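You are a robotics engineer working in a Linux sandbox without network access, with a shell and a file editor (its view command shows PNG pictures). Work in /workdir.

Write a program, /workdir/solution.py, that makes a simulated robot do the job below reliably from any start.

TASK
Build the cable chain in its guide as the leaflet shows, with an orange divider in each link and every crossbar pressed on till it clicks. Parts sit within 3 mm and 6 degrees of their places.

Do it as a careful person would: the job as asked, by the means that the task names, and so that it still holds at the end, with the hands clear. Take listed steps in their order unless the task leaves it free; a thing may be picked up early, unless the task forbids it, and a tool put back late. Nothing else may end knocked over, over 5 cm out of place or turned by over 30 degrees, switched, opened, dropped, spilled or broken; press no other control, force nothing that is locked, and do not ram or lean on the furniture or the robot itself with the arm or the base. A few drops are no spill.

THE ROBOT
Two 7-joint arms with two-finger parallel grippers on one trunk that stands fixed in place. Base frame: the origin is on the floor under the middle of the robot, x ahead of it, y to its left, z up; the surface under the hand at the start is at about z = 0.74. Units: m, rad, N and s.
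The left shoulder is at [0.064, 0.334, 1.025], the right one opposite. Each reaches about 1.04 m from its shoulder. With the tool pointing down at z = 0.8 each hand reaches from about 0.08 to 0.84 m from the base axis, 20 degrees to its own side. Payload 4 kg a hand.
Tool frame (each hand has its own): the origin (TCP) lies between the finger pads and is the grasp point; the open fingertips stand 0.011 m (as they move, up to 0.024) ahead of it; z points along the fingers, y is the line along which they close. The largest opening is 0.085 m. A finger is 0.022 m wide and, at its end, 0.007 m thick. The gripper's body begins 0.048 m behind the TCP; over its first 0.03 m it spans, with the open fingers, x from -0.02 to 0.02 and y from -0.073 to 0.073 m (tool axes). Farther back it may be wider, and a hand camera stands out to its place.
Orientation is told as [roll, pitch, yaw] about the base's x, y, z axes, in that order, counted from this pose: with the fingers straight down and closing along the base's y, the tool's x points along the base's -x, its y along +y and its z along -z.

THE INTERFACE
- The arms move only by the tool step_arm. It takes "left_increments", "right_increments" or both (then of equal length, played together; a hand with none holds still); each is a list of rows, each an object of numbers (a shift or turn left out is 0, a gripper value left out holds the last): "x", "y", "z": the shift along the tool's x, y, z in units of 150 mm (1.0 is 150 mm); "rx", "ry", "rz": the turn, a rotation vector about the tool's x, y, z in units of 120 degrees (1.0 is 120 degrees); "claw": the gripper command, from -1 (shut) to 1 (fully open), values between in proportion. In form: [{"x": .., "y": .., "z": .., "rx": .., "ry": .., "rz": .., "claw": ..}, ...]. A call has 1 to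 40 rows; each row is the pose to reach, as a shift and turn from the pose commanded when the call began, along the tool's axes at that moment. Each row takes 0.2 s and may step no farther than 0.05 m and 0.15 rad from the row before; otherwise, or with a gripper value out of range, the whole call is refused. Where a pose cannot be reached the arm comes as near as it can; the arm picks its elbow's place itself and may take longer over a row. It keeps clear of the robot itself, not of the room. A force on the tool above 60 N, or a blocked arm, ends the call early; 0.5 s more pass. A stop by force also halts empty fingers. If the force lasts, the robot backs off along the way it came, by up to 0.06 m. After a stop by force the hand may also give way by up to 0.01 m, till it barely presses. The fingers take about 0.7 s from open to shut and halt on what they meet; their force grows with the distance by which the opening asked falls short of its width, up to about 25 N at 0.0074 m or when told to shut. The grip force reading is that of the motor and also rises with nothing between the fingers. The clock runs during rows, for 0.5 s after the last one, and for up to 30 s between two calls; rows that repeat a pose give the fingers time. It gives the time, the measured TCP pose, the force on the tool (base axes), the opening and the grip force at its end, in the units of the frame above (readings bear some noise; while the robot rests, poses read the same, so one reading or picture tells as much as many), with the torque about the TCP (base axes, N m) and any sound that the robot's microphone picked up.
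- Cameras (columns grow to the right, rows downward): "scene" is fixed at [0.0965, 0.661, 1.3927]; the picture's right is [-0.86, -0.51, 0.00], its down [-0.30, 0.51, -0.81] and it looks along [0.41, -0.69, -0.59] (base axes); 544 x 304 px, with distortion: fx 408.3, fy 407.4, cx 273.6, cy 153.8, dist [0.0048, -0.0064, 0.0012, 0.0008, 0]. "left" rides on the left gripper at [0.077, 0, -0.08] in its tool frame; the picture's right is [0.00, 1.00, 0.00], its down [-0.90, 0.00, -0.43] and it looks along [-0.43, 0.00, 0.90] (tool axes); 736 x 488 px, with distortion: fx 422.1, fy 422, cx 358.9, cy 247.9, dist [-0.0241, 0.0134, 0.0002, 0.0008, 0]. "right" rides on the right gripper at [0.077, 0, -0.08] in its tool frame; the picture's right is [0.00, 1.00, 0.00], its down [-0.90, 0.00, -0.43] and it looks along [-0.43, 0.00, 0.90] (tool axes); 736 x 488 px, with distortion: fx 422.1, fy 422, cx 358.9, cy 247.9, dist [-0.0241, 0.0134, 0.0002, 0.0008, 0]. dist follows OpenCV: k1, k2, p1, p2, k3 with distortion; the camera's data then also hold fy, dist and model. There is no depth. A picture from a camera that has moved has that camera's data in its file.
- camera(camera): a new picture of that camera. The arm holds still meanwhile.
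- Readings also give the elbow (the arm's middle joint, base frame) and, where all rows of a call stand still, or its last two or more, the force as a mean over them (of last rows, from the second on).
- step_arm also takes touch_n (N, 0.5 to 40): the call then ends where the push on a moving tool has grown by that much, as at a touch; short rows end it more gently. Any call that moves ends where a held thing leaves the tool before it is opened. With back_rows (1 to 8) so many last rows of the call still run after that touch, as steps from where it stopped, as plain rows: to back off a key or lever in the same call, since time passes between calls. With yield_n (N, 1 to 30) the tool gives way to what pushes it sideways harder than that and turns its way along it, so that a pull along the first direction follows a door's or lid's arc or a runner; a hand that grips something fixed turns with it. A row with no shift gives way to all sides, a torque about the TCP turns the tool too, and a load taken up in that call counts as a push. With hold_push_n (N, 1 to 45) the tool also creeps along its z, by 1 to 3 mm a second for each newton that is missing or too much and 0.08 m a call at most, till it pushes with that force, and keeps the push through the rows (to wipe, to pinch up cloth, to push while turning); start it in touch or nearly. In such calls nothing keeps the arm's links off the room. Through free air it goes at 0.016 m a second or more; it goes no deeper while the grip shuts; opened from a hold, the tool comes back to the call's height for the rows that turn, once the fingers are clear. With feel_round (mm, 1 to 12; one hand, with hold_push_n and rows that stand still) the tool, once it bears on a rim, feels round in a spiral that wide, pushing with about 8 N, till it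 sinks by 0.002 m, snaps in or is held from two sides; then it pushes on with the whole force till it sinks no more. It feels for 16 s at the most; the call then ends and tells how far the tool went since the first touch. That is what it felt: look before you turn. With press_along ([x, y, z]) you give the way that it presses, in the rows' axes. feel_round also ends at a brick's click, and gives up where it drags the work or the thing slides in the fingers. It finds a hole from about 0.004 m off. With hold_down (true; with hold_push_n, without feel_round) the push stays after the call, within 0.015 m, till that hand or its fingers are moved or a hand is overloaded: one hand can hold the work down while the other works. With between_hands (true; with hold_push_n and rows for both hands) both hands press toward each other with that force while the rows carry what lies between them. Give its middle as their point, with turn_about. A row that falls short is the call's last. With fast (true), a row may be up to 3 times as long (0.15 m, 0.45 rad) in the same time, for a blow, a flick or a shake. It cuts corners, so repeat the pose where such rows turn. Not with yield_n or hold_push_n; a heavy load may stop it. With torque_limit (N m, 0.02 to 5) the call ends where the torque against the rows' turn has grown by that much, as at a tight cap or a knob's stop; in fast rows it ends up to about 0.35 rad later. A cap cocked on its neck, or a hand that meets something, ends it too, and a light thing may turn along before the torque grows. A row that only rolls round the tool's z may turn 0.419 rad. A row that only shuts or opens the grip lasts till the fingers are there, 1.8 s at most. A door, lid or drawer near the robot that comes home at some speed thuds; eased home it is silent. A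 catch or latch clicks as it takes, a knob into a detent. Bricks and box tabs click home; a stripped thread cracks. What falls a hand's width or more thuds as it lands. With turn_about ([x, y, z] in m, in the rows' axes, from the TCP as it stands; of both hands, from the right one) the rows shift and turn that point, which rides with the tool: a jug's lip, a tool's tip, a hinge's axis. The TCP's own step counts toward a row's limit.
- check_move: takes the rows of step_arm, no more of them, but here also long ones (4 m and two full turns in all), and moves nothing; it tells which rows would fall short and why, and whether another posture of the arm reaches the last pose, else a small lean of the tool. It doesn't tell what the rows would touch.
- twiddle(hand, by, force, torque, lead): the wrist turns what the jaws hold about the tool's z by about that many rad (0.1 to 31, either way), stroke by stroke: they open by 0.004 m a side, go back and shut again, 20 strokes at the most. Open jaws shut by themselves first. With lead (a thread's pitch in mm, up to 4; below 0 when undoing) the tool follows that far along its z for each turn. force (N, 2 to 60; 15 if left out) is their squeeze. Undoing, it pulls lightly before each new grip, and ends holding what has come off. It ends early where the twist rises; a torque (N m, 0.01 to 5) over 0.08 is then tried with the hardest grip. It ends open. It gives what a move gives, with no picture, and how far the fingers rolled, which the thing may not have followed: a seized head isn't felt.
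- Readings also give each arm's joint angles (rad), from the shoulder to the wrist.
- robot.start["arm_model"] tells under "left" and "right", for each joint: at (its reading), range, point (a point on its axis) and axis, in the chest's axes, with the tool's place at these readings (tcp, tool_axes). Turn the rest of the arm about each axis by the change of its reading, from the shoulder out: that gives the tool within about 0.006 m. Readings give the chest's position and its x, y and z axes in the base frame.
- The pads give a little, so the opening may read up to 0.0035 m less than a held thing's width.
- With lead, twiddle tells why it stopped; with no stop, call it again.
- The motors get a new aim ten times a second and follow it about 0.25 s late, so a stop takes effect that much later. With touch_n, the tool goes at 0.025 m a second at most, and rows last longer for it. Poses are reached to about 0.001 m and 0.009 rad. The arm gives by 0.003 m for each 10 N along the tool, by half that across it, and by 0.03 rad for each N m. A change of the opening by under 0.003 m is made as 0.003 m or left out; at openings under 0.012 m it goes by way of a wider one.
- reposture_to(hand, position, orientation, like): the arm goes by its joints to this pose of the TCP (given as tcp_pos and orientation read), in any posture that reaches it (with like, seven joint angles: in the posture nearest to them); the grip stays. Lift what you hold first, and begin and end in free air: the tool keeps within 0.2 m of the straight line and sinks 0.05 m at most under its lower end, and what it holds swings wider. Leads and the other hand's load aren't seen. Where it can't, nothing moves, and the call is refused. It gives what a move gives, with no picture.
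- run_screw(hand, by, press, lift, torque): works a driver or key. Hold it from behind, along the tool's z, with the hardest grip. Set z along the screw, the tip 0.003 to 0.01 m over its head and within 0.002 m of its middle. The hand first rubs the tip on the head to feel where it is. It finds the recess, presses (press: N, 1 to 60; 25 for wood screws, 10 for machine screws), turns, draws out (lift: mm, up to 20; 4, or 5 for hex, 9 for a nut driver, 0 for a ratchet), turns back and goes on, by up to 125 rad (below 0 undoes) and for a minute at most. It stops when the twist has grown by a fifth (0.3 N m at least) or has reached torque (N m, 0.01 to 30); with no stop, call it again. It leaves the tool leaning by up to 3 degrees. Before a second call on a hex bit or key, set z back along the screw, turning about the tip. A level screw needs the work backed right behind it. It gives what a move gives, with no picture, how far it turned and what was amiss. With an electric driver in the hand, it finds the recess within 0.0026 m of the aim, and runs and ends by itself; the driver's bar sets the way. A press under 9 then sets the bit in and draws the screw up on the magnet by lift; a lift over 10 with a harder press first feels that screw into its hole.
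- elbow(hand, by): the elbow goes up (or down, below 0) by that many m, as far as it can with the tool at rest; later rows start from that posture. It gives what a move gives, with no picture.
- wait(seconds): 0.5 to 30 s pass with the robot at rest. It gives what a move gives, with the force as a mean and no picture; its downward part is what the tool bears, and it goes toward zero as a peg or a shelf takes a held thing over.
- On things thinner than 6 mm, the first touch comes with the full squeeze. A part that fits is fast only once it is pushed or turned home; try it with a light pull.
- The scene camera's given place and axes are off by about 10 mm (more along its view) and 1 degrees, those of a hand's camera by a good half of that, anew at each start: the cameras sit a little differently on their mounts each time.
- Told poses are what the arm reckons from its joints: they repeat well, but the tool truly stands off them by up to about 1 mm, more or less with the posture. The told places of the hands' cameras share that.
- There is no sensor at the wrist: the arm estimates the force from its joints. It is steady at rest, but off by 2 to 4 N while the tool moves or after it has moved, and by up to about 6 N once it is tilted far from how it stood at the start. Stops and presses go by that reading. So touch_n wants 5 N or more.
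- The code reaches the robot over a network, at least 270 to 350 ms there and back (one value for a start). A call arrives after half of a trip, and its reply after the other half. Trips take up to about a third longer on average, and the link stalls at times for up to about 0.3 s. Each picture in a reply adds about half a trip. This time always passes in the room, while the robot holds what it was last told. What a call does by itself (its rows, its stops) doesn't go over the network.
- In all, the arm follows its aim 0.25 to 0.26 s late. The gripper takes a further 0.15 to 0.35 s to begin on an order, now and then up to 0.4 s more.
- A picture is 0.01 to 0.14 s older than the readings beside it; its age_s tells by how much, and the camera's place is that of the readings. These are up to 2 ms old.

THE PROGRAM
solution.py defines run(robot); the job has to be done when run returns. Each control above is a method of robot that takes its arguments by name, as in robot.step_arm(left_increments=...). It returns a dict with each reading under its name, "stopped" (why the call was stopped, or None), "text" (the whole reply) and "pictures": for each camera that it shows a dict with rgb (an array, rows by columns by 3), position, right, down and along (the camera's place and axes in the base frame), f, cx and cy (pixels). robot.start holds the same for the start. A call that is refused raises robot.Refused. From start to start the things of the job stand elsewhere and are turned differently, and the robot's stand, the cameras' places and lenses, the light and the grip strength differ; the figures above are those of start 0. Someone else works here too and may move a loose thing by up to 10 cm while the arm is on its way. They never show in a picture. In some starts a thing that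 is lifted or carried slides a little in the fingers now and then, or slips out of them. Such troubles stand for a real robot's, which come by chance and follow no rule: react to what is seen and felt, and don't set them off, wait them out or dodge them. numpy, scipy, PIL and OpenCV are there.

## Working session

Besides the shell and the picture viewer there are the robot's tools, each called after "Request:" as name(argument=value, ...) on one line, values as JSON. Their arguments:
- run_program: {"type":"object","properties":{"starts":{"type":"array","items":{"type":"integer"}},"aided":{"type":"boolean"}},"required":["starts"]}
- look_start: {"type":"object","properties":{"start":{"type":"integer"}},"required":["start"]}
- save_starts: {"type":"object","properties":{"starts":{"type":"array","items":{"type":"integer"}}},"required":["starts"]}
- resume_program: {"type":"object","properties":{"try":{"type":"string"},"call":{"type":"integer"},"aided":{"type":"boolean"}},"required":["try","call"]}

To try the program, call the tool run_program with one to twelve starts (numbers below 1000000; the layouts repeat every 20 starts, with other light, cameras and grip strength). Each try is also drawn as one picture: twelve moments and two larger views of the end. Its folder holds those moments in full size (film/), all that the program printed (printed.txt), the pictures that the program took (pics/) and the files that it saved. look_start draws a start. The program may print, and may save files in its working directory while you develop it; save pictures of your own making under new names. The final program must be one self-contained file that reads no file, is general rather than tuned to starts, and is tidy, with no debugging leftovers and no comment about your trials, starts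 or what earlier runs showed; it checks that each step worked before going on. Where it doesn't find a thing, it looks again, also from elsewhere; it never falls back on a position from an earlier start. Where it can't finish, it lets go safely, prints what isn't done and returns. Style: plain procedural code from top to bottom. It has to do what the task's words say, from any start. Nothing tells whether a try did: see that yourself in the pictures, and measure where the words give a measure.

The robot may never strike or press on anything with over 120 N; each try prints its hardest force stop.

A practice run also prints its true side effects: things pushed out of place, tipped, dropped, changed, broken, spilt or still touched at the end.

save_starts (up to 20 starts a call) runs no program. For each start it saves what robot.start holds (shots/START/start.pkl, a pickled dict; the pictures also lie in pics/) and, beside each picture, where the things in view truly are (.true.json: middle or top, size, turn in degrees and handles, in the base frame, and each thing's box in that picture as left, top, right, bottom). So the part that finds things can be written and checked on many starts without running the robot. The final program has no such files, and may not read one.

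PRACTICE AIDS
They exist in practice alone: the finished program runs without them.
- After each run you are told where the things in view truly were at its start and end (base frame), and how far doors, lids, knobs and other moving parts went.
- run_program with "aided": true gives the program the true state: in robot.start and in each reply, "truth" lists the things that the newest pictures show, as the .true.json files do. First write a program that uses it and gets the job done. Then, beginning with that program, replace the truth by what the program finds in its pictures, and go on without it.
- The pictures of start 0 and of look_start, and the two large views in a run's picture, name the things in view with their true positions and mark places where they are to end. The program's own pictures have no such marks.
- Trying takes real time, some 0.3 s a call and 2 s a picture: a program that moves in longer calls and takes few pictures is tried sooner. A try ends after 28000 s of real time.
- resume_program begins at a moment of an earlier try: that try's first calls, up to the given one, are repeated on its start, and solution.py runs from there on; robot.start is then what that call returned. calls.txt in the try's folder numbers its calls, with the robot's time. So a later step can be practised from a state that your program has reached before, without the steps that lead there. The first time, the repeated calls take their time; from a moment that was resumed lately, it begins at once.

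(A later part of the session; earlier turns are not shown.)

```bash
cd /workdir && cat src/c_see.py src/c_stray.py
```

```text
# ---------------------------------------------------------------- pictures

def told_camera(picture):
    axes = np.array([picture["right"], picture["down"], picture["along"]]).T
    return frame(picture["position"], turn_of(axes))


def make_view(picture, opening, mount, told_mount=MOUNT):
    """A picture with its tool and true camera pose, its colours relative to the table's and its edge field."""
    view = {key: picture[key] for key in ("f", "fy", "cx", "cy", "dist")}
    view["tool"] = told_camera(picture) @ inv(told_mount)
    view["camera"] = view["tool"] @ mount
    view["fingers"] = faces_of([box(*b) for b in 1000 * gripper_boxes(opening)[:6]])
    rgb = cv2.GaussianBlur(np.asarray(picture["rgb"], np.float32), (0, 0), 0.6)
    few = rgb[::4, ::4].reshape(-1, 3)
    green = (few[:, 1] + 20) / (few[:, 0] + few[:, 2] + 40)
    view["colour"] = rgb / np.maximum(np.median(few[green > np.percentile(green, 80)], axis=0), 5)
    view["image"] = np.sqrt(view["colour"] + 0.05).astype(np.float32)
    view["edges"] = edge_field(view["image"])
    view["clear"] = np.ones(rgb.shape[:2], np.float32)
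    for b in gripper_boxes(opening)[:6]:
        corners = to_pixels(view, place(inv(mount), np.array(box(*b))))
        cv2.fillConvexPoly(view["clear"], cv2.convexHull(corners.astype(np.int32)), 0)
    view["clear"] = cv2.erode(view["clear"], np.ones((11, 11)))
    return view


def in_orange(view, low=1.9, high=2.7):
    """The view with nothing left in it but how orange each pixel is, told by its ratio of red to blue."""
    colour = view["colour"] + 0.01
    image = np.dstack([np.interp(colour[..., 0] / colour[..., 2], (low, high), (0, 0.1))] * 3).astype(np.float32)
    return dict(view, image=image, edges=edge_field(image))


def edge_field(image):
    """Per pixel, the edge's strength (0 to 1) times cos and sin of twice its normal's angle."""
    gx = cv2.Sobel(image, cv2.CV_32F, 1, 0, scale=1 / 8)
    gy = cv2.Sobel(image, cv2.CV_32F, 0, 1, scale=1 / 8)
    xx, yy, xy = (gx * gx).sum(-1), (gy * gy).sum(-1), (gx * gy).sum(-1)
    return np.dstack([xx - yy, 2 * xy]) / (xx + yy + EDGE ** 2)[..., None]


def to_pixels(view, Q):
    z = np.maximum(Q[..., 2], 1e-3)
    x, y = Q[..., 0] / z, Q[..., 1] / z
    k1, k2, p1, p2, k3 = view["dist"]
    r = np.minimum(x * x + y * y, 2)
    gain = 1 + r * (k1 + r * (k2 + r * k3))
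    return np.stack([view["f"] * (x * gain + 2 * p1 * x * y + p2 * (r + 2 * x * x)) + view["cx"],
                     view["fy"] * (y * gain + p1 * (r + 2 * y * y) + 2 * p2 * x * y) + view["cy"]], -1)


def in_picture(view, uv, rim=5):
    return ((uv > rim) & (uv < np.array(view["image"].shape[1::-1]) - 1 - rim)).all(-1)


def sample(image, uv, how=cv2.INTER_LINEAR):
    return cv2.remap(image, uv.astype(np.float32), None, how, borderMode=cv2.BORDER_REPLICATE)


def hidden(faces, eye, points, grow=-3e-5):
    """Which points lie behind one of the solids as seen from the eye."""
    out = np.zeros(len(points), bool)
    for F in faces:
        rate = (points - eye) @ F[:, :3].T
        share = (grow - F[:, :3] @ eye - F[:, 3]) / np.where(np.abs(rate) < 1e-12, 1e-12, rate)
        out |= np.where(rate < 0, share, 0).max(1) < np.where(rate >= 0, share, 1).min(1).clip(None, 1)
    return out


def in_sight(view, item, points, others):
    """Indices of the item's points that the picture shows."""
    eye, world = view["camera"][:3, 3], place(item["pose"], points)
    shown = np.flatnonzero(in_picture(view, to_pixels(view, place(inv(view["camera"]), world))))
    screens = [(item["shape"]["faces"], item["pose"], -3e-5)]
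    if item["kind"] not in ("pads", "divider ends"):
        screens.append((view["fingers"], view["tool"], 5e-4))
    screens += [(o["shape"]["faces"], o["pose"], -3e-5) for o in others if o is not item
                and apart(o["pose"], item["pose"])[0] < o["shape"]["radius"] + item["shape"]["radius"] + 0.04]
    for faces, pose, grow in screens:
        if len(shown):
            back = inv(pose)
            shown = shown[~hidden(faces, place(back, eye), place(back, world[shown]), grow)]
    return shown


def outline(view, item, others):
    """Points and directions of the item's edges in the picture, a few pixels apart."""
    shape, local = item["shape"], inv(view["camera"]) @ item["pose"]
    stride = max(1, int(3.5 * norm(local[:3, 3]) / view["f"] / shape["step"] + 0.5))
    points, ways = shape["points"][::stride], shape["ways"][::stride]
    rays = points - inv(local)[:3, 3]
    sideways = np.abs((rays * ways).sum(1)) < 0.96 * norm(rays, axis=1)
    points, ways = points[sideways], ways[sideways]
    shown = in_sight(view, item, points, others)
    return points[shown], ways[shown]


def project(view, poses, points, ways):
    """Pixels and unit normals of edge points, for one pose or a stack of them."""
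    local = inv(view["camera"]) @ poses
    turned = np.swapaxes(local[..., :3, :3], -1, -2)
    Q = points @ turned + local[..., None, :3, 3]
    uv = to_pixels(view, Q)
    along = to_pixels(view, Q + 1e-3 * ways @ turned) - uv
    return uv, along[..., ::-1] * [1, -1] / (norm(along, axis=-1, keepdims=True) + 1e-9)


def edge_scores(views, item, poses, others=(), blur=0.7):
    """For each pose, how well the pictures' edges bear the item out, and how many points tell."""
    total, count = np.zeros(len(poses)), 0
    for view in views:
        points, ways = outline(view, item, others)
        if len(points) >= 8:
            uv, n = project(view, poses, points, ways)
            field = sample(cv2.GaussianBlur(view["edges"], (0, 0), blur), uv)
            agree = field[..., 0] * (n[..., 0] ** 2 - n[..., 1] ** 2) + field[..., 1] * 2 * n[..., 0] * n[..., 1]
            total += (agree * in_picture(view, uv, 0)).sum(1)
            count += len(points)
    return total / max(count, 1), count


def nearest_edges(view, uv, normals, reach):
    """Offsets along the normals to the likeliest edge within reach (pixels), and weights for them."""
    steps = np.arange(-reach - 1, reach + 1.01, 0.25)
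    line = uv[:, None] + steps[:, None] * normals[:, None]
    along = (normals[:, ::-1] * [1, -1])[:, None]
    profile = sum(sample(view["image"], line + k * along, cv2.INTER_CUBIC) for k in (-1.5, 0, 1.5)) / 3
    slope, steps = norm(profile[:, 4:] - profile[:, :-4], axis=-1), steps[3:-3]
    before, peak, after = slope[:, :-2], slope[:, 1:-1], slope[:, 2:]
    merit = ((peak >= before) & (peak > after)) * np.sqrt(peak) * np.exp(-0.5 * (steps / (0.6 * reach)) ** 2)
    best = np.arange(len(uv)), merit.argmax(1)
    bend = np.minimum(before[best] - 2 * peak[best] + after[best], -1e-9)
    offsets = steps[best[1]] + 0.125 * np.clip((before[best] - after[best]) / bend, -1, 1)
    return offsets, np.clip(peak[best] / EDGE - 0.4, 0, 1) * (merit[best] > 0)


def edge_terms(view, item, points, ways, reach):
    """Normal equations for the small move of the item that brings its outline on to the picture's edges."""
    if len(points) < 8:
        return np.zeros((6, 6)), np.zeros(6)
    uv, normals = project(view, item["pose"], points, ways)
    misfit, weights = nearest_edges(view, uv, normals, reach)
    weights = weights / (1 + (misfit / (0.3 * reach)) ** 2)
    local = inv(view["camera"]) @ item["pose"]
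    Q = place(local, points)
    slopes = np.c_[normals, -(normals * Q[:, :2]).sum(1) / Q[:, 2]] * view["f"] / Q[:, 2:]
    slopes = np.c_[slopes @ local[:3, :3], np.cross(points, slopes @ local[:3, :3])]
    return (slopes.T * weights) @ slopes, (slopes.T * weights) @ misfit


def fit(views, item, slack, others=(), reaches=(4, 3, 2, 2), axes=None):
    """Moves the item on to its edges; slack is the doubt in its pose, along and about the axes (or its own)."""
    first = item["pose"]
    twist = np.eye(6) if axes is None else adjoint(inv(axes) @ first)
    prior = twist.T @ np.diag(1 / np.array(slack) ** 2) @ twist
    seen = [(view, *outline(view, item, others)) for view in views]
    for reach in np.repeat(reaches, 2):
        off = inv(first) @ item["pose"]
        terms = [edge_terms(view, item, points, ways, reach) for view, points, ways in seen]
        change = np.linalg.solve(prior + sum(H for H, _ in terms),
                                 sum(g for _, g in terms) - prior @ np.r_[off[:3, 3], turn_of(off)])
        item["pose"] = item["pose"] @ frame(change[:3], change[3:])


def pose_grid(*spans):
    """Small poses on a grid; each span is (axis 0 to 5, half width, step)."""
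    axes = [np.arange(-round(half / step), round(half / step) + 1) * step for _, half, step in spans]
    values = np.zeros((int(np.prod([len(a) for a in axes])), 6))
    values[:, [span[0] for span in spans]] = np.stack(np.meshgrid(*axes), -1).reshape(len(values), -1)
    poses = np.tile(np.eye(4), (len(values), 1, 1))
    poses[:, :3, :3] = Rotation.from_rotvec(values[:, 3:]).as_matrix()
    poses[:, :3, 3] = values[:, :3]
    return poses


def search(views, item, spans, blur, others=()):
    """Moves the item to the pose of a grid round it that the edges bear out best."""
    poses = item["pose"] @ pose_grid(*spans)
    item["pose"] = poses[edge_scores(views, item, poses, others, blur)[0].argmax()]


def support(views, item, others=()):
    """How well the pictures show the item where it is thought to be, from 0 to 1."""
    score, count = edge_scores(views, item, item["pose"][None], others)
    return score[0] * min(1.0, count / 30)


def corner_shift(shape, A, B):
    """How far the corners of the shape's box lie apart between two poses."""
    corners = np.c_[shape["low"], shape["high"]].ravel()[CORNERS]
    return norm(place(A, corners) - place(B, corners), axis=1)


def distinct(shape, poses, count, by):
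    """The first so many of the poses that differ by more than the given distance."""
    chosen = []
    for pose in poses:
        if len(chosen) < count and all(corner_shift(shape, pose, other).max() > by for other in chosen):
            chosen.append(pose)
    return chosen


def locate(views, item, poses, slack, others=(), blur=2, axes=None):
    """Fits the item from its own pose and from the likeliest of the given ones; keeps the best and rates it."""
    likeliest = poses[np.argsort(-edge_scores(views, item, poses, others, blur)[0])[:150]]
    rated = []
    for pose in distinct(item["shape"], [item["pose"], *likeliest], 5, 0.002):
        trial = thing(item["kind"], pose)
        fit(views, trial, slack, others, axes=axes)
        moved = corner_shift(item["shape"], trial["pose"], item["pose"]).mean()
        rated.append((support(views, trial, others) - 3 * moved - 0.03 * bool(rated), trial["pose"]))
    score, item["pose"] = max(rated, key=lambda pair: pair[0])
    return score


def true_mount(views):
    """Where the camera truly sits in the tool frame, told by the open finger pads in its pictures."""
    views = [dict(view, camera=MOUNT, tool=np.eye(4)) for view in views]
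    pads = thing("pads", np.eye(4))
    search(views[:3], pads, [(0, 0.018, 0.002), (1, 0.014, 0.002), (2, 0.028, 0.002)], 5)
    search(views[:3], pads, [(axis, 0.0024, 0.0004) for axis in range(3)], 1.5)
    fit(views, pads, [0.01] * 6, reaches=(5, 4, 3, 3))
    return inv(pads["pose"]) @ MOUNT


def refined_mount(views, things):
    """The mount corrected so that one camera's views also agree on the things found; they are corrected too."""
    seen = [(view, item, *outline(view, item, things)) for view in views
            for item in things + [thing("pads", view["tool"])] if item["kind"] not in ("divider", "leaflet")]
    for reach in (4, 4, 3, 3, 2, 2):
        H, g = np.eye(6) / 0.01 ** 2, np.zeros(6)
        for view, item, points, ways in seen:
            terms, twist = edge_terms(view, item, points, ways, reach), adjoint(inv(item["pose"]) @ view["camera"])
            H, g = H + twist.T @ terms[0] @ twist, g - twist.T @ terms[1]
        change = np.linalg.solve(H, g)
        for view in views:
            view["camera"] = view["camera"] @ frame(change[:3], change[3:])
    return inv(views[0]["tool"]) @ views[0]["camera"]


# ---------------------------------------------------------------- finding things

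# kind: yaws to try (from, to, step, in degrees) and the least support that counts
FINDING = {"guide": (-135, -45, 1, 0.4), "leaflet": (-135, -45, 1, 0.45), "rack": (0, 180, 1.5, 0.33),
           "link": (0, 360, 4, 0.34), "end bracket": (0, 360, 4, 0.38), "crossbar": (0, 180, 5, 0.48)}


def map_points(z):
    x, y = np.meshgrid(np.arange(*MAP_X, CELL), np.arange(*MAP_Y, CELL))
    return np.dstack([x, y, np.full_like(x, TABLE + z)])


def laid_out(view, z):
    """Pixels of the map's points at a height over the table, and which of them the picture shows."""
    uv = to_pixels(view, place(inv(view["camera"]), map_points(z)))
    return uv, in_picture(view, uv) & (sample(view["clear"], uv) > 0.99)


def edge_maps(views):
    """For each of some heights, the spectrum of the mean edge field of the pictures laid out on that plane."""
    maps = []
    for z in LAYERS:
        total, count = 0, 0.3
        for view in views:
            uv, shown = laid_out(view, z)
            fine = edge_field(sample(view["image"], cv2.resize(uv, None, fx=2, fy=2)))
            total = total + cv2.resize(fine, shown.shape[::-1], interpolation=cv2.INTER_AREA) * shown[..., None]
            count = count + shown
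        maps.append(fft.fft2(((total[..., 0] + 1j * total[..., 1]) / count).astype(np.complex64)))
    return maps


def guesses(maps, kind, yaws, count, nearest):
    """The poses on the table, beyond x = nearest, at which the kind's level edges match the maps best."""
    shape = SHAPES[kind]
    points, ways = shape["points"], shape["ways"]
    eyes = [np.array([np.cos(a), np.sin(a), 2.0]) for a in np.arange(8) * np.pi / 4 + 0.3]
    weights = np.mean([~hidden(shape["faces"], eye, points) for eye in eyes], axis=0) * (np.abs(ways[:, 2]) < 0.1)
    middle = (shape["low"] + shape["high"]) / 2 * [1, 1, 0]
    spots = (points - middle) @ [1, 1j, 0] / CELL
    normals = -(ways @ [1, 1j, 0]) ** 2 * weights
    best, best_yaw = np.zeros(maps[0].shape), np.zeros(maps[0].shape)
    for yaw in yaws:
        turned, spectrum = spots * np.exp(1j * yaw), 0
        for z, layer in zip(LAYERS, maps):
            near = np.abs(points[:, 2] - z) < 0.004
            if near.any():
                stamp = np.zeros(layer.shape, np.complex64)
                where = np.rint(turned.imag[near]).astype(int), np.rint(turned.real[near]).astype(int)
                np.add.at(stamp, where, normals[near] * np.exp(2j * yaw))
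                spectrum = spectrum + layer * fft.fft2(stamp).conj()
        score = fft.ifft2(spectrum).real
        best_yaw[score > best] = yaw
        best = np.maximum(best, score)
    best[:, np.arange(*MAP_X, CELL) < nearest] = 0
    peaks = np.argwhere(best == cv2.dilate(best, np.ones((5, 5))))
    peaks = peaks[np.argsort(-best[tuple(peaks.T)])[:count]]
    return [flat(MAP_X[0] + CELL * j, MAP_Y[0] + CELL * i, TABLE, best_yaw[i, j]) @ frame(-middle)
            for i, j in peaks]


def looks_right(views, item, others=()):
    """Whether the item's surface has the colour of its kind in the pictures."""
    skin = item["shape"]["skin"][::len(item["shape"]["skin"]) // 300 + 1]
    found = [np.ones((1, 3))]
    for view in views:
        points = place(inv(view["camera"]) @ item["pose"], skin[in_sight(view, item, skin, others)])
        if len(points):
            found.append(sample(view["colour"], to_pixels(view, points)[None])[0])
    red, green, blue = np.median(np.vstack(found), axis=0)
    return {"link": green < 0.75 and red < 1.5 * green, "crossbar": green > 0.6 and blue > 1.19 * green,
            "end bracket": red < 1.4 * green, "divider": red > (2.3 if "rack" in item else 1.5) * blue,
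            "rack": red > 1.35 * green, "guide": green > 1, "leaflet": green > 1}[item["kind"]]


def overlap(one, other):
    """Whether two things would take up the same room."""
    if apart(one["pose"], other["pose"])[0] > one["shape"]["radius"] + other["shape"]["radius"]:
        return False
    for a, b in ((one, other), (other, one)):
        local = place(inv(b["pose"]) @ a["pose"], a["shape"]["skin"])
        if ((local > b["shape"]["low"] + 0.002) & (local < b["shape"]["high"] - 0.002)).all(1).mean() > 0.15:
            return True
    return False


def find(views, maps, kind, count, known, nearest):
    """Up to so many things of a kind that stand on the table, clear of the known ones."""
    first, last, step, least = FINDING[kind]
    rated = []
    for pose in guesses(maps, kind, np.radians(np.arange(first, last, step)), 2 * count + 8, nearest):
        item = thing(kind, pose)
        if not any(overlap(item, other) for other in known):
            if kind == "leaflet":
                search(views, item, [(0, 0.024, 0.004), (1, 0.01, 0.002), (5, 0.02, 0.01)], 1.5)
            fit(views, item, ON_TABLE, known, reaches=(4, 3, 2))
            if looks_right(views, item, known):
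                rated.append((support(views, item, known), item))
    found = []
    for score, item in sorted(rated, key=lambda pair: -pair[0]):
        if score > least and len(found) < count and not any(overlap(item, other) for other in found):
            found.append(item)
    return found


def green_map(views):
    """Where on the map most of the pictures show the table's green."""
    ayes, count = 0, 0
    for view in views:
        uv, shown = laid_out(view, 0)
        red, green, blue = np.moveaxis(sample(cv2.blur(view["colour"], (3, 3)), uv), -1, 0)
        ayes = ayes + shown * (red + blue < 2.22 * green) * (red < 1.2 * green)
        count = count + shown
    return ayes > 0.5 * count


def table_bounds(views):
    """The table's near edge (x) and the wall that ends it on the right (y), from where its green ends."""
    table, x, y = green_map(views), np.arange(*MAP_X, CELL), np.arange(*MAP_Y, CELL)
    near = x[np.argmax(table[np.abs(y) < 0.35].mean(0) > 0.5)]
    rows = table[:, (x > near) & (x < near + 0.3)].mean(1) > 0.5
    return near, y[np.argmax(rows)]


def clutter(views, things):
    """The spots (x, y) that show neither the bare table nor one of the things."""
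    spots = map_points(0)[cv2.dilate(green_map(views).astype(np.uint8), np.ones((3, 3))) == 0, :2]
    skins = np.vstack([place(item["pose"], item["shape"]["skin"])[:, :2] for item in things])
    return spots[cKDTree(skins).query(spots)[0] > 0.03]


# ---------------------------------------------------------------- finding parts that lie anyhow

# kind: the kinds whose colour can be taken for its own
ALIKE = {"link": ("link", "end bracket", "leaflet"), "end bracket": ("link", "guide", "crossbar", "leaflet"),
         "divider": ("divider", "leaflet"), "crossbar": ("crossbar", "leaflet")}
SQUARE = Rotation.create_group("O").as_matrix()


def on_open_table(cell, points):
    """Which points lie over the table and not behind the leaflet."""
    local = place(inv(of_kind(cell["things"], "leaflet")[0]["pose"]), points)
    x, y = points[..., 0], points[..., 1]
    behind = (np.abs(local[..., 0]) < 0.21) & (local[..., 1] > 0)
    return (x > cell["edge"] + 0.003) & (x < 1.0) & (y > cell["wall"] + 0.003) & (y < 0.45) & ~behind


def off_clutter(cell, points):
    return cKDTree(cell["clutter"]).query(points[..., :2], distance_upper_bound=0.01)[0] > 0.008


def covered(view, things):
    """Which pixels show one of the things."""
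    mask = np.zeros(view["clear"].shape, np.uint8)
    for item in things:
        for solid in item["shape"]["solids"]:
            corners = place(inv(view["camera"]) @ item["pose"], solid)
            if corners[:, 2].min() > 0.01:
                cv2.fillConvexPoly(mask, cv2.convexHull(to_pixels(view, corners).astype(np.int32)), 1)
    return cv2.dilate(mask, np.ones((4, 4))) > 0


def with_evidence(cell, view, kind):
    """The view with, per pixel, 1 where only a missing part of the kind fits, -1 where none can be, else 0."""
    red, green, blue = np.moveaxis(view["colour"] + 0.01, -1, 0)
    if kind == "divider":
        # glare makes a divider as pale as the rack's wood, so only deep orange counts on the rack
        evidence = np.where(covered(view, of_kind(cell["things"], "rack")),
                            np.interp(red / green, (1.75, 2.05), (-0.2, 1)),
                            np.interp(red / blue, (1.3, 1.7, 2.4), (-1, 0.6, 1)))
    else:
        shade = {"link": green < 0.7, "end bracket": green > 0.4, "crossbar": (green > 0.6) & (blue > 0.99 * red)}
        evidence = np.where((red + blue > 2.17 * green) & (red < 1.45 * green) & shade[kind], 1.0, -1.0)
    v, u = np.indices(evidence.shape)
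    rays = np.dstack([(u - view["cx"]) / view["f"], (v - view["cy"]) / view["fy"], np.ones(u.shape)])
    rays, eye = rays @ view["camera"][:3, :3].T, view["camera"][:3, 3]
    beyond = ~on_open_table(cell, eye + rays * (TABLE - eye[2]) / np.minimum(rays[..., 2:], -1e-3))
    evidence[beyond] = evidence[beyond].clip(None, 0)
    screened = covered(view, cell["things"])
    evidence[screened] = evidence[screened].clip(-0.2)
    evidence[covered(view, [item for item in cell["things"] if item["kind"] in ALIKE[kind]])] = 0
    return dict(view, evidence=cv2.GaussianBlur(evidence.astype(np.float32), (0, 0), 1.5))


def votes(views, points):
    """The mean evidence for a table of points, over the pictures that show them."""
    total, count = 0, 0.7
    for view in views:
        uv = to_pixels(view, place(inv(view["camera"]), points))
        shown = in_picture(view, uv) * sample(view["clear"], uv)
        total, count = total + shown * sample(view["evidence"], uv), count + shown
    return total / count


def likely_spots(cell, views, kind):
    """The places on the table where most of the kind's colour is not accounted for."""
    spots = map_points(0)
    mass = np.max([votes(views, map_points(z)) for z in (0.003, 0.012, 0.024, 0.04)], axis=0)
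    mass = (mass - 0.15).clip(0) * on_open_table(cell, spots) * off_clutter(cell, spots)
    mass = cv2.GaussianBlur(mass, (0, 0), 0.4 * SHAPES[kind]["radius"] / CELL)
    peaks = np.argwhere((mass == cv2.dilate(mass, np.ones((21, 21)))) & (mass > 0.01))
    return [spots[i, j] for i, j in peaks[np.argsort(-mass[tuple(peaks.T)])[:6]]]


def jiggled(shape, poses, shift, turn, random):
    """The poses moved at random about the shape's middle; none sinks into the table."""
    moved = poses.copy()
    moved[:, :3, :3] = Rotation.from_rotvec(random.normal(0, turn, (len(poses), 3))).as_matrix() @ poses[:, :3, :3]
    moved[:, :3, 3] += (poses - moved)[:, :3, :3] @ shape["middle"] + random.normal(0, shift, (len(poses), 3))
    moved[:, 2, 3] = np.maximum(moved[:, 2, 3], TABLE - (moved[:, 2, :3] @ shape["hull"].T).min(1))
    return moved


def relief(things, spot):
    """The heights of the upright things round a spot, as a picture of 200 by 200 mm."""
    heights = np.zeros((200, 200), np.float32)
    solids = [place(item["pose"], solid) for item in things for solid in item["shape"]["solids"]
              if item["kind"] != "leaflet" and tilt_of(item["pose"]) < 0.1]
    for solid in sorted(solids, key=lambda solid: solid[:, 2].max()):
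        corners = np.rint(1000 * (solid - spot)[:, :2] + 100).astype(np.int32)
        cv2.fillConvexPoly(heights, cv2.convexHull(corners), solid[:, 2].max() - 0.0015)
    return cv2.erode(heights, np.ones((3, 3)))


def colour_merit(scene, shape, poses):
    """How well the evidence covers the shape at each pose; lower poses are likelier, but not those within things."""
    skin = shape["skin"][::len(shape["skin"]) // 120]
    points = skin @ np.swapaxes(poses[:, :3, :3], 1, 2) + poses[:, None, :3, 3]
    within = points[..., 2] < sample(scene["relief"], 1000 * (points - scene["spot"])[..., :2] + 100, cv2.INTER_NEAREST)
    return (votes(scene["views"], points) - 3 * (points[..., 2] - TABLE) - 1.5 * within).mean(1)


def colour_guesses(scene, shape, free, random):
    """Poses near the scene's spot that fit the evidence: any if free is 1, those flat on the table if it is 0."""
    shift, turn = np.array([1, 1, free]), np.array([free, free, 1])
    poses = np.tile(frame(scene["spot"] - (0, 0, 0.1)), (960, 1, 1))
    poses[:, :3, :3] = np.tile(SQUARE, (40, 1, 1))
    poses[:, :3, 3] -= poses[:, :3, :3] @ shape["middle"]
    poses = jiggled(shape, poses, 0.2 * shape["radius"] * shift, turn, random)
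    poses[:, 2, 3] += free * random.uniform(0, max(scene["relief"][70:130, 70:130].max() - TABLE, 0), len(poses))
    merits = colour_merit(scene, shape, poses)
    for size in np.geomspace(1, 0.1, 40):
        trials = jiggled(shape, poses, 0.006 * size * shift, 0.25 * size * turn, random)
        tried = colour_merit(scene, shape, trials)
        poses[tried > merits], merits = trials[tried > merits], np.maximum(tried, merits)
    return distinct(shape, poses[np.argsort(-merits)], 16 if free else 8, 0.2 * shape["radius"])


def pose_anyhow(views, kind, spot, known):
    """How well the pictures bear out a part of the kind near the spot, however it lies, and that part."""
    shape, random, rated = SHAPES[kind], np.random.default_rng(0), []
    views = [view for view in views if in_picture(view, to_pixels(view, place(inv(view["camera"]), spot)), 30)]
    scene = {"views": views, "spot": spot, "relief": relief(known, spot)}
    for pose in [T for free in (0, 1) if views for T in colour_guesses(scene, shape, free, random)]:
        item = thing(kind, pose)
        for size, blur in ((1, 2.5), (0.5, 1.5)):
            trials = jiggled(shape, np.tile(item["pose"], (600, 1, 1)), 0.002 * size, 0.07 * size, random)
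            trials[0] = item["pose"]
            item["pose"] = trials[edge_scores(views, item, trials, known, blur)[0].argmax()]
        fit(views, item, [0.004] * 3 + [0.1] * 3, known, reaches=(3, 2, 2))
        merit = colour_merit(scene, shape, item["pose"][None])[0]
        rated.append((support(views, item, known) + 0.3 * (merit - 0.4), item))
    score, item = max(rated, key=lambda pair: pair[0], default=(0, thing(kind, frame(spot))))
    rest = on_table(shape, settled(shape, item["pose"]), *middle_of(item)[:2])
    if corner_shift(shape, rest, item["pose"]).max() < 0.003:
        item["pose"] = rest
    if kind == "divider" and tilt_of(item["pose"]) > np.pi / 2:
        # a divider's two ends are alike
        item["pose"] = item["pose"] @ frame((0, 0, 0.03), (np.pi, 0, 0))
    return score, item
```

```bash
cd /workdir && cat src/d_arm.py src/e_move.py src/f_plan.py
```

```text
# ---------------------------------------------------------------- arm model

def read_arm(start, hand):
    model = start["arm_model"][hand]
    chest = np.eye(4)
    chest[:3, :3] = np.array(start["chest axes"]).T
    chest[:3, 3] = start["chest position"]
    tool = np.eye(4)
    tool[:3, :3] = Rotation.from_matrix(np.array(model["tool_axes"]).T).as_matrix()
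    tool[:3, 3] = model["tcp"]
    axes = np.array(model["axis"]) @ chest[:3, :3].T
    return {"at": np.array(model["at"]), "range": np.array(model["range"]),
            "axes": axes / norm(axes, axis=1)[:, None],
            "points": place(chest, np.array(model["point"])), "tool": chest @ tool}


def forward(arm, joints):
    """Tool pose, Jacobian and joint places for the given joint angles."""
    R, t = np.eye(3), np.zeros(3)
    axes, points = np.empty((7, 3)), np.empty((7, 3))
    for i, angle in enumerate(joints - arm["at"]):
        axes[i] = R @ arm["axes"][i]
        points[i] = R @ arm["points"][i] + t
        R = R @ cv2.Rodrigues(arm["axes"][i] * angle)[0]
        t = points[i] - R @ arm["points"][i]
    T = np.eye(4)
    T[:3] = R @ arm["tool"][:3]
    T[:3, 3] += t
    return T, np.vstack([np.cross(axes, T[:3, 3] - points).T, axes.T]), points


def solve_joints(arm, joints, goal):
    """Nearest joint angles that put the tool at a close-by goal, or None."""
    for _ in range(6):
        T, J, _ = forward(arm, joints)
        error = np.r_[goal[:3, 3] - T[:3, 3], cv2.Rodrigues(goal[:3, :3] @ T[:3, :3].T)[0].ravel()]
        if norm(error) < 5e-4:
            return joints
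        joints = joints + J.T @ np.linalg.solve(J @ J.T + 1e-6 * np.eye(6), error)
    return None


def paced(arm, joints, last, poses):
    """The poses, with more between them where a joint would turn fast, each with its joint angles or None."""
    waiting = list(poses)[::-1]
    while waiting:
        reached = solve_joints(arm, joints, waiting[-1])
        distance, angle = apart(last, waiting[-1])
        if (reached is None or np.abs(reached - joints)[:6].max() > 0.11) and distance + 0.3 * angle > 0.007:
            waiting.append(between(last, waiting[-1], 0.6 * distance + 1e-6, 0.6 * angle + 1e-6)[0])
        else:
            last, joints = waiting.pop(), joints if reached is None else reached
            yield last, reached


def swivelled(arm, joints, by):
    """The posture with the same tool pose and the elbow swung so far round the shoulder-wrist line."""
    goal, _, points = forward(arm, joints)
    line = (points[5] - points[1]) / norm(points[5] - points[1])
    count = int(abs(by) / 0.04) + 1
    for _ in range(count):
        _, J, points = forward(arm, joints)
        free = np.linalg.svd(J)[2][-1]
        side = np.cross(line, points[3] - points[1])
        rate = (forward(arm, joints + 1e-3 * free)[2][3] - points[3]) @ side / (side @ side) / 1e-3
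        joints = solve_joints(arm, joints + free * by / count / rate, goal)
        if joints is None:
            return None
    return joints


# ---------------------------------------------------------------- moving

class Trouble(Exception):
    """A step did not go as planned."""


def reading(cell, hand, name):
    return cell["reply"][f"{hand}_{name}"]


def joints_of(cell, hand):
    return np.array(reading(cell, hand, "joint angles"))


def measured(cell, hand):
    T = np.eye(4)
    T[:3, :3] = Rotation.from_euler("xyz", reading(cell, hand, "orientation")).as_matrix()
    T[:3, 3] = reading(cell, hand, "tcp_pos")
    return T @ TOOL_DOWN


def command(cell, name, **arguments):
    """Calls one of the robot's controls and keeps its reply; gives why it was stopped, if it was."""
    try:
        cell["reply"] = getattr(cell["robot"], name)(**arguments)
    except cell["robot"].Refused as refusal:
        raise Trouble(f"a move was refused: {refusal}")
    cell["clicks"] += "snap" in str(cell["reply"].get("heard"))
    return cell["reply"]["stopped"]


def send(cell, hand, poses, opening=None, **options):
    """Plays the poses as rows and keeps track of the pose that the arm is left aiming at."""
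    begin = cell["aim"][hand]
    rows = []
    for T in poses:
        local = inv(begin) @ T
        values = np.r_[local[:3, 3] / 0.15, turn_of(local) / np.radians(120)]
        rows.append(dict(zip(("x", "y", "z", "rx", "ry", "rz"), values.tolist())))
        if opening is not None:
            rows[-1]["claw"] = 2 * opening / WIDEST - 1
    stopped = command(cell, "step_arm", **{f"{hand}_increments": rows}, **options)
    now, aim = measured(cell, hand), poses[-1].copy()
    if stopped and "row's line" in stopped:
        line = aim[:3, 3] - begin[:3, 3]
        aim[:3, 3] = begin[:3, 3] + line * ((now[:3, 3] - begin[:3, 3]) @ line / max(line @ line, 1e-12))
    elif stopped:
        aim = now
    cell["aim"][hand] = aim
    return stopped


def travel(cell, hand, poses, opening=None):
    """Follows poses through free air."""
    poses = [T for T, _ in paced(cell["arms"][hand], joints_of(cell, hand), cell["aim"][hand], poses)]
    for first in range(0, len(poses), 18):
        piece = poses[first:first + 18]
        if first + 18 >= len(poses):
            piece = piece + piece[-1:]
        stopped = send(cell, hand, piece, opening)
        if stopped:
            raise Trouble(f"the {hand} arm was stopped: {stopped}")
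    if apart(measured(cell, hand), poses[-1])[0] > 0.008:
        cell["aim"][hand] = measured(cell, hand)
        raise Trouble(f"the {hand} arm fell short")


def set_posture(cell, hand, goal, joints):
    orientation = Rotation.from_matrix((goal @ TOOL_DOWN)[:3, :3]).as_euler("xyz")
    stopped = command(cell, "reposture_to", hand=hand, position=goal[:3, 3].tolist(),
                      orientation=orientation.tolist(), like=joints.tolist())
    cell["aim"][hand] = measured(cell, hand) if stopped else goal
    if stopped:
        raise Trouble(f"the {hand} arm was stopped: {stopped}")


# ---------------------------------------------------------------- planning

HOME = {"left": tool_at(0.50, 0.32, 1.10, 2.6), "right": tool_at(0.50, -0.30, 1.10, 2.6)}
PARK = {"left": tool_at(0.42, 0.42, 1.10, 2.6), "right": tool_at(0.38, -0.31, 1.10, 2.6)}
POSTURE = {"left": [0, 0.3, 0, 1.3, 0, 1.5, 0.5], "right": [0.3, 0.32, 0.35, 1.33, -0.1, 1.53, -0.5]}
SWIVELS = {"left": (0, 0.4, -0.4), "right": (0, -0.35, -0.7, 0.3)}
ARM_ROOM = np.array([0.09, 0.09, 0.09, 0.09, 0.08, 0.075, 0.07, 0.07, 0.055, 0.05, 0, 0])
COLUMN = (-0.05, 0.0)
REACH = 0.722
HOVER = 0.065
LIFT = 0.055

# kind: how far the fingertips go past the point of a pinch and how far they stay above the part's foot, and the
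# pinches: the axis to close along, the point midway between the two faces, their distance (all in mm)
GRIPS = {"link": (11, 13, [(1, (-4, 0, 24), 58), (1, (-14, 0, 24), 58)]),
         "end bracket": (11, 13, [(1, (-8, 0, 24), 58)]),
         "divider": (10, 12, [(1, (0, 0, 22), 4)]),
         "crossbar": (4.5, 4.5, [(1, (0, 0, 12), 58)])}
# further pinches, good only for moving a part about or turning it
PINCHES = {"link": [(1, (-4, 0, 10), 58), (2, (0, -26, 17), 34), (2, (0, 26, 17), 34)]
           + [(1, (0, y, z), 6.5) for y in (-25.75, 25.75) for z in (24, 10)],
           "end bracket": [(1, (-8, 0, 10), 58), (2, (-8, -22, 17), 34), (2, (-8, 22, 17), 34),
                           (0, (-1.5, 0, 24), 5), (2, (22, -20, 1.5), 3), (2, (22, 20, 1.5), 3)],
           "divider": [(0, (0, 0, z), 20) for z in (21, 15, 9)] + [(2, (x, 0, 15), 30) for x in (0, -5, 5)]
           + [(1, (0, 0, 8), 4)],
           "crossbar": [(0, (0, y, 12), 18) for y in (0, -18, 18)] + [(1, (x, 0, 12), 58) for x in (-5, 5)]}
CLOSING = [frame(turn=(0, 0, np.pi / 2)), np.eye(4), frame(turn=(np.pi / 2, 0, 0))]


def off_foot(part, pose, point, tips):
    """The tool pose (in the part's frame) drawn up along the pads till the fingertips clear the part's foot."""
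    floor, tool = foot(part["shape"], part["pose"]), part["pose"] @ pose
    margin = np.clip(place(part["pose"], point)[2] - floor - 0.006, 0.0007, GRIPS[part["kind"]][1] / 1000)
    up = tool[2, :3] * [1, 0, 1]
    return pose @ frame(up / (up @ up) * max(floor + margin - place(tool, tips)[:, 2].min(), 0))


def grasps(part, goal, way):
    """Ways to hold a part till it is at the goal; if the way is "askew", off square to its faces."""
    depth, _, pinches = GRIPS[part["kind"]]
    pinches = pinches + ([] if way == "build" else PINCHES[part["kind"]])
    slants = list(product(np.arange(-3, 4) * 0.23, (0, -0.2, 0.2))) if way == "askew" else [(0, 0)]
    skin, ends, found = part["shape"]["skin"], (part, dict(part, pose=goal)), []
    for (rank, (axis, point, width)), flip, angle in product(enumerate(pinches), (0, np.pi), range(48)):
        point, width = np.array(point) / 1000, width / 1000
        square = CLOSING[axis] @ tool_at(0, 0, 0, flip, angle * np.pi / 24)
        if (max(np.pi - tilt_of(end["pose"] @ square) for end in ends) > (0.8 if way == "build" else 1.06)
                or way == "askew" and width > 0.03):
            continue
        up = part["pose"][2, :3]
        for skew, roll in slants:
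            span = width / np.cos(skew) + 0.022 * np.tan(abs(skew)) + 0.01 * abs(roll)
            opening = max(span + 0.01, 0.02)
            tips = np.vstack([gripper_boxes(w)[:2, CORNERS].reshape(-1, 3) for w in (width, opening)])
            pose = (frame(point, skew * up) @ frame(turn=roll * np.cross(square[:3, 1], up)) @ square
                    @ frame((0, 0, depth / 1000 - tip_ahead(width))))
            for end in ends:
                pose = off_foot(end, pose, point, tips)
            cost = sum(1.5 * (np.pi - tilt_of(T)) ** 2 + 0.2 * max(-T[2, 0], 0) for T in (part["pose"] @ pose, goal @ pose))
            if all(gaps(gripper_boxes(w), pose, skin).min() > 0 for w in (span + 0.001, opening)):
                found.append({"pose": pose, "width": width, "span": span, "opening": opening,
                              "cost": cost + 0.1 * min(rank, 3) + 2 * abs(skew) + 4 * abs(roll)})
    return found


def skeleton(points, tool):
    """Points along the arm, from the shoulder to the TCP."""
    knots = np.array([points[1], points[3], points[5], tool[:3, 3]])
    share = np.array([0.25, 0.5, 0.75, 1])[:, None]
    return np.vstack([a + (b - a) * share for a, b in zip(knots, knots[1:])])


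def gaps(boxes, pose, cloud):
    """For each box in the pose's frame, its distance to the nearest of the points."""
    local = place(inv(pose), cloud)
    local = local[(np.abs(local) < 0.21).all(1)][:, None]
    outside = np.maximum(boxes[:, 0::2] - local, local - boxes[:, 1::2]).clip(0)
    return np.sqrt((outside ** 2).sum(-1).min(0, initial=1.0))


def surroundings(cell, hand, but=None):
    """What a hand has to keep clear of: the things on the table, the leaflet, the wall, the other arm."""
    clouds = {"low": [np.zeros((1, 3))], "leaflet": [np.zeros((1, 3))]}
    for item in cell["things"]:
        if item is not but:
            clouds["leaflet" if item["kind"] == "leaflet" else "low"].append(
                place(item["pose"], item["shape"]["skin"]))
    room = {name: np.vstack(parts) for name, parts in clouds.items()}
    other = HANDS[1 - HANDS.index(hand)]
    tool, _, points = forward(cell["arms"][other], cell["parked"][other])
    room.update(arm=cell["arms"][hand], tree=cKDTree(room["leaflet"]), other=skeleton(points, tool),
                plan=cKDTree(room["low"][:, :2]), top=max(room["low"][:, 2].max(), TABLE), edge=cell["edge"],
                wall=cell["wall"], guide=next((t["pose"][0, 3] for t in cell["things"]), 0.6))
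    return room


def hand_clear(room, tool, opening, held=None, fingers=True):
    """Whether the gripper, and what it holds (shape, pose in the tool frame), touch nothing at this pose."""
    boxes = gripper_boxes(opening)
    corners = place(tool, boxes[:, CORNERS])
    need = np.array([0.002] * 4 + [0.004] * 2 + [0.008] * 5)
    slack = np.interp(tool[2, 3] - TABLE, (0.05, 0.12), (0.007, 0.015))
    if (corners[..., 1].min() < room["wall"] + slack - 0.003 or gaps(boxes, tool, room["leaflet"]).min() < slack
            or (corners[..., 2].min(1) < TABLE + need - 0.0015).any()):
        return False
    if held:
        bounds = np.c_[held[0]["low"], held[0]["high"]].reshape(1, 6)
        if (place(tool @ held[1], bounds[0, CORNERS])[:, 1].min() < room["wall"] + 0.004
                or gaps(bounds, tool @ held[1], room["leaflet"])[0] < 0.008
                or foot(held[0], tool @ held[1]) < room["top"] + 0.002):
            return False
    low = corners[..., 2].min(1) < room["top"] + need
    low[:4] &= fingers
    return not low.any() or (gaps(boxes[low], tool, room["low"]) > need[low]).all()


def arm_clear(room, joints, tool, spare):
    """Whether the arm, in this posture, keeps off the room and off its limits; spare is 1 for a wide berth."""
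    if joints is None:
        return False
    bones, (low, high) = skeleton(forward(room["arm"], joints)[2], tool), room["arm"]["range"].T
    need = ARM_ROOM - 0.015 * (1 - spare)
    return (min(joints[3], joints[5]) > 0.1 + 0.2 * spare
            and np.minimum(joints - low, high - joints).min() > 0.03 + 0.07 * spare
            and (bones[:, 1] - need > room["wall"]).all() and (room["tree"].query(bones)[0] > need).all()
            and norm(bones[:, None] - room["other"], axis=-1).min() > 0.15 + 0.02 * spare
            and norm(bones[:, :2] - COLUMN, axis=1).min() > 0.15 + 0.02 * spare)


def follow(room, joints, poses, opening, held=None, fingers=True, spare=1):
    """The joint angles after these poses, or None if the arm cannot follow them or would touch something."""
    for tool, joints in paced(room["arm"], joints, forward(room["arm"], joints)[0], poses):
        if not (arm_clear(room, joints, tool, spare) and hand_clear(room, tool, opening, held, fingers)):
            return None
    return joints


def exposure(room, poses, held):
    """How much of a carry leads over other things, the chain or the table's edge, where a fall does harm."""
    spots = np.array([(tool @ held[1])[:2, 3] for tool in poses])
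    near = np.clip((held[0]["radius"] + 0.03 - room["plan"].query(spots)[0]) / 0.03, 0, 1)
    chain = np.clip((0.07 - np.abs(spots[:, 0] - room["guide"])) / 0.03, 0, 1) * near
    return (0.15 + near + 2 * chain + 5 * (spots[:, 0] < room["edge"] + 0.07)).sum()


def route(room, joints, start, end, opening, held=None):
    """Free poses from start to end, straight or by way of the open table, and the joints there."""
    def moved(T, x, y, z):
        return frame((x, y, z) - T[:3, 3]) @ T

    (x0, y0, z0), (x1, y1, z1) = start[:3, 3], end[:3, 3]
    x, z = min(room["guide"] - 0.03, 0.55), (z0 + z1) / 2
    ways = [[]]
    for y in np.clip([y1, y0, (y0 + y1) / 2], -0.25, 0.25):
        middle = [moved(start, x, y, z), moved(end, x, y, z)]
        ways += [middle, [moved(start, min(x, x0), y0, z0)] + middle + [moved(end, min(x, x1), y1, z1)]]
    if held:
        lane = min(x1, room["guide"] - 0.095)
        exits = [(x0 + 0.07 * np.cos(a), y0 + 0.07 * np.sin(a)) for a in np.arange(8) * np.pi / 4]
        ways += [[moved(start, *spot, z0), moved(end, lane, y1, z1)]
                 for spot in exits + [(lane, y0), (lane, y1), (lane, max(y0, -0.2)), (lane, min(y0, 0.2))]]
    paths = []
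    for way, long_way in product(ways, (False, True)):
        knots = [start] + way + [end]
        paths.append([T for k in range(len(knots) - 1)
                      for T in swing(knots[k], knots[k + 1], long_way and k == len(way) // 2)])
    for poses in sorted(paths, key=lambda path: exposure(room, path, held)) if held else paths:
        reached = follow(room, joints, poses, opening, held)
        if reached is not None:
            return poses, reached
    return None, None


def stretch(arm, tool):
    """Distance from the shoulder to the wrist for a tool pose."""
    return norm(place(tool @ inv(arm["tool"]), arm["points"][5]) - arm["points"][1])


def hover_over(tool):
    return tool @ frame((0, 0, HOVER / tool[2, 2]))


def approaches(cell, room, hand, pick, lifted, opening):
    """The postures in which the arm can take hold and lift, each with the route there and the joints after it."""
    found, hover = [], hover_over(pick)
    if all(hand_clear(room, tool, opening) for tool in between(hover, pick, 0.01, 1)[::-1]):
        for posture in cell["postures"][hand]:
            poses, joints = route(room, posture, HOME[hand], hover, opening)
            joints = follow(room, joints, swing(hover, pick) + swing(pick, lifted), opening) if poses else None
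            found += [] if joints is None else [(posture, poses, joints)]
    return found


def delivery(room, joints, step):
    """The route on which the lifted part can be carried, if the arm can also put it down and leave."""
    grasp, put = step["grasp"], step["goal"] @ step["grasp"]["pose"]
    building = step["way"] == "build"
    leave = step["above"] if building else hover_over(put)
    if hand_clear(room, put, grasp["opening"], fingers=not building):
        held = (step["part"]["shape"], inv(grasp["pose"]))
        carry, joints = route(room, joints, step["lifted"], step["above"], grasp["width"], held)
        if carry:
            down = swing(step["above"], put) + swing(put, leave)
            joints = follow(room, joints, down, grasp["opening"], fingers=not building)
        if joints is not None and route(room, joints, leave, PARK[step["hand"]], grasp["opening"])[0]:
            return carry
    return None


def plan(cell, part, goals, way):
    """The easiest way to bring a part to one of the goals, played through on the arm model, or None."""
    rooms = {hand: surroundings(cell, hand, but=part) for hand in HANDS}
    level = max(TABLE + LIFT, rooms["left"]["top"] + 0.012) + 0.02 * (tilt_of(part["pose"]) > 0.5)
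    rises = [level - foot(part["shape"], T) for T in (part["pose"], goals[0])]
    options = []
    for (hand, room), grasp in product(rooms.items(), grasps(part, goals[0], way)):
        pick = part["pose"] @ grasp["pose"]
        far = max(stretch(room["arm"], T) for T in (pick, raised(pick, rises[0]), hover_over(pick)))
        failures = sum(np.less(apart(pick, tool), (0.01, 0.3)).all() for tool in cell["failed"])
        for goal in goals if far < REACH else []:
            put = goal @ grasp["pose"]
            farthest = max(far, stretch(room["arm"], put), stretch(room["arm"], raised(put, rises[1])))
            cost = grasp["cost"] + 12 * max(farthest - 0.67, 0) + farthest + 0.02 * apart(pick, put)[1]
            if farthest < REACH:
                options.append((cost + 0.3 * failures, {
                    "hand": hand, "part": part, "grasp": grasp, "goal": goal, "way": way,
                    "lifted": raised(pick, rises[0]), "above": raised(put, rises[1])}))
    ways, tries = {}, 0
    for _, step in sorted(options, key=lambda option: option[0]):
        hand, grasp = step["hand"], step["grasp"]
        if (hand, id(grasp)) not in ways:
            ways[hand, id(grasp)] = approaches(cell, rooms[hand], hand, part["pose"] @ grasp["pose"],
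                                               step["lifted"], grasp["opening"])
        for posture, approach, joints in ways[hand, id(grasp)]:
            carry, tries = delivery(rooms[hand], joints, step), tries + 1
            if carry:
                return dict(step, posture=posture, approach=approach, carry=carry)
        if tries > 600:
            break
    return None


def fingertip_poses(part, shoulder):
    """Tool poses, upright ones first, that set the shut fingertips on a part's top, over its base."""
    skin = place(part["pose"], part["shape"]["skin"])
    top, base = skin[skin[:, 2] > skin[:, 2].max() - 0.001], skin[skin[:, 2] < skin[:, 2].min() + 0.001]
    if len(top) > 0.15 * len(skin):
        middle, tips = top.mean(0), gripper_boxes(0)[:2, CORNERS].reshape(-1, 3)
        nearest = base[norm(base - shoulder, axis=1).argsort()[:6]].mean(0)
        outward = np.arctan2(*(middle - shoulder)[1::-1])
        for lean, share, yaw, spin in product((0.2, 0.4, 0.6, 0.75, 0.9), (0, 0.85), range(-12, 13), range(16)):
            tool = tool_at(0, 0, 0, outward + 0.1 * yaw, lean) @ flat(0, 0, 0, spin * np.pi / 8)
            ends, contact = place(tool, tips), middle + share * (nearest - middle) * (1, 1, 0)
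            yield frame(contact - ends[ends[:, 2] < ends[:, 2].min() + 0.001].mean(0)) @ tool


def plan_drag(cell, part):
    """A way to draw a flat part that cannot be gripped toward the open table, or None."""
    hand = "left" if part["pose"][1, 3] > 0 else "right"
    room, skin = surroundings(cell, hand, but=part), place(part["pose"], part["shape"]["skin"])
    shifts = [length * np.array([np.cos(a), np.sin(a), 0]) for length in (0.07, 0.15) for a in np.arange(16) * np.pi / 8]
    shifts = [shift for shift in shifts if on_open_table(cell, skin + 1.2 * shift).all()
              and all(room["plan"].query((skin + s * shift)[:, :2])[0].min() > 0.003 for s in np.linspace(0.1, 1, 10))]
    shifts.sort(key=lambda shift: norm((middle_of(part) + shift)[:2] - (0.5, 0)))
    for tool in fingertip_poses(part, room["arm"]["points"][1]) if shifts else []:
        hover = hover_over(tool)
        near = max(stretch(room["arm"], tool), stretch(room["arm"], hover)) < REACH
        ways = approaches(cell, room, hand, tool, tool, 0) if near else []
        for (posture, approach, joints), shift in product(ways, shifts[:6]):
            end, leave = frame(shift) @ tool, frame(shift) @ hover
            joints = follow(room, joints, swing(tool, end) + swing(end, leave), 0)
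            if joints is not None and route(room, joints, leave, PARK[hand], 0)[0]:
                return {"hand": hand, "part": part, "way": "drag", "goal": frame(shift) @ part["pose"],
                        "grasp": {"pose": inv(part["pose"]) @ tool, "opening": 0}, "posture": posture,
                        "approach": approach, "lifted": hover, "above": leave, "carry": swing(hover, leave)}
    return None


def astray(part):
    """Whether a loose part does anything but stand upright on the table or in the rack."""
    return tilt_of(part["pose"]) > 0.1 or part["pose"][2, 3] > TABLE + 0.002 and "rack" not in part


def in_the_way(part, guide):
    """Whether a loose part takes up room that the chain or the fingers that build it need."""
    x, y, z = place(inv(guide["pose"]) @ part["pose"], part["shape"]["skin"]).T
    return ((x > -0.03) & (x < 0.345) & (np.abs(y) < np.where(z > 0.016, 0.048, 0.033))).any()


def turns(part):
    """Ways to have a part turned when it is let go, first those from which it settles most nearly upright."""
    shape, pose, tilt = part["shape"], part["pose"], tilt_of(part["pose"])
    axes = [np.cross(pose[:3, 2], (0, 0, 1))] if tilt < 2.6 else [s * pose[:3, k] for k in (1, 0) for s in (1, -1)]
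    rated = []
    for axis, angle in product(axes, [tilt, *np.radians(np.arange(120, 30, -10))] if tilt > 0.01 else []):
        turned, less = (frame(turn=a * axis / norm(axis)) @ pose for a in (angle, angle - 0.15))
        rest = settled(shape, turned)
        left, fall = tilt_of(rest), apart(rest, turned)[1]
        sure = fall < 0.06 or abs(tilt_of(settled(shape, less)) - left) < 0.2
        if angle <= tilt and sure and left < max(tilt - 0.7, 0.1):
            rated.append((left + 0.5 * fall, turned))
    return [turned for _, turned in sorted(rated, key=lambda pair: pair[0])]


def free_spots(cell, part, turned):
    """Poses on the open table, within easy reach of both hands, in which the part could be set down."""
    room = surroundings(cell, "left", but=part)
    spots = np.array(list(product(np.arange(cell["edge"] + 0.06, room["guide"] + 0.12, 0.01),
                                  np.arange(-0.35, 0.4, 0.01))))
    radius = norm((place(turned, part["shape"]["hull"]) - place(turned, part["shape"]["middle"]))[:, :2], axis=1).max()
    free = cKDTree(np.vstack([room["low"][:, :2], room["leaflet"][:, :2], cell["clutter"]])).query(spots)[0] - radius
    cost = np.abs(spots - (0.46, 0)) @ (1, 0.5) + 4 * (0.05 - free).clip(0)
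    chosen = []
    for spot in spots[free > 0.015][np.argsort(cost[free > 0.015])]:
        if len(chosen) < 3 and all(norm(spot - other) > 0.07 for other in chosen):
            chosen.append(spot)
    return [on_table(part["shape"], flat(0, 0, 0, yaw) @ turned, *spot)
            for spot in chosen for yaw in np.arange(8) * np.pi / 4]


def plan_step(cell, kind, goals):
    """What to do next: set right a part that lies amiss, build one in, or move one to where it can be taken."""
    def misses(part):
        return sum(norm(tool[:3, 3] - middle_of(part)) < 0.04 for tool in cell["failed"]) // 2

    loose = sorted((item for item in cell["things"] if item["kind"] in GRIPS and not item["built"]),
                   key=lambda item: -item["pose"][1, 3])
    amiss = [part for part in loose if astray(part) or in_the_way(part, cell["things"][0])]
    ready = [part for part in of_kind(loose, kind) if not astray(part)]
    jobs = [(part, "build") for part in ready if in_the_way(part, cell["things"][0])]
    jobs += [(part, way) for part in amiss for way in ("turn", "move", "askew", "drag")]
    jobs += [(part, way) for way in ("build", "move", "askew", "drag") for part in ready]
    for part, way in sorted(jobs, key=lambda job: misses(job[0])):
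        for turned in turns(part) if way == "turn" else [settled(part["shape"], part["pose"])]:
            places = goals if way == "build" else free_spots(cell, part, turned)
            step = plan_drag(cell, part) if way == "drag" else places and plan(cell, part, places, way)
            if step:
                return step
    return None


def slot_pose(guide, kind, number):
    """Where a part belongs; links, dividers and crossbars are numbered from 1 at the fixed bracket."""
    x, z = {"link": (56 * number - 28, 4), "end bracket": (302, 4),
            "divider": (56 * number, 8), "crossbar": (56 * number, 29)}[kind]
    return guide @ frame((x / 1000, 0, z / 1000))


def new_cell(start):
    """All that the program knows; things[0] is the guide."""
    cell = {"reply": start, "things": [], "links": [], "held": None, "failed": [], "clicks": 0,
            "wall": -0.47, "edge": 0.2, "clutter": np.zeros((0, 2)), "mounts": {}, "told": {},
            "arms": {hand: read_arm(start, hand) for hand in HANDS}, "postures": {}, "parked": {}}
    cell["aim"] = {hand: measured(cell, hand) for hand in HANDS}
    for hand, arm in cell["arms"].items():
        joints = solve_joints(arm, np.array(POSTURE[hand]), HOME[hand])
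        cell["postures"][hand] = [swivelled(arm, joints, by) for by in SWIVELS[hand]]
        for tool in swing(HOME[hand], PARK[hand]):
            joints = solve_joints(arm, joints, tool)
        cell["parked"][hand] = joints
    return cell
```

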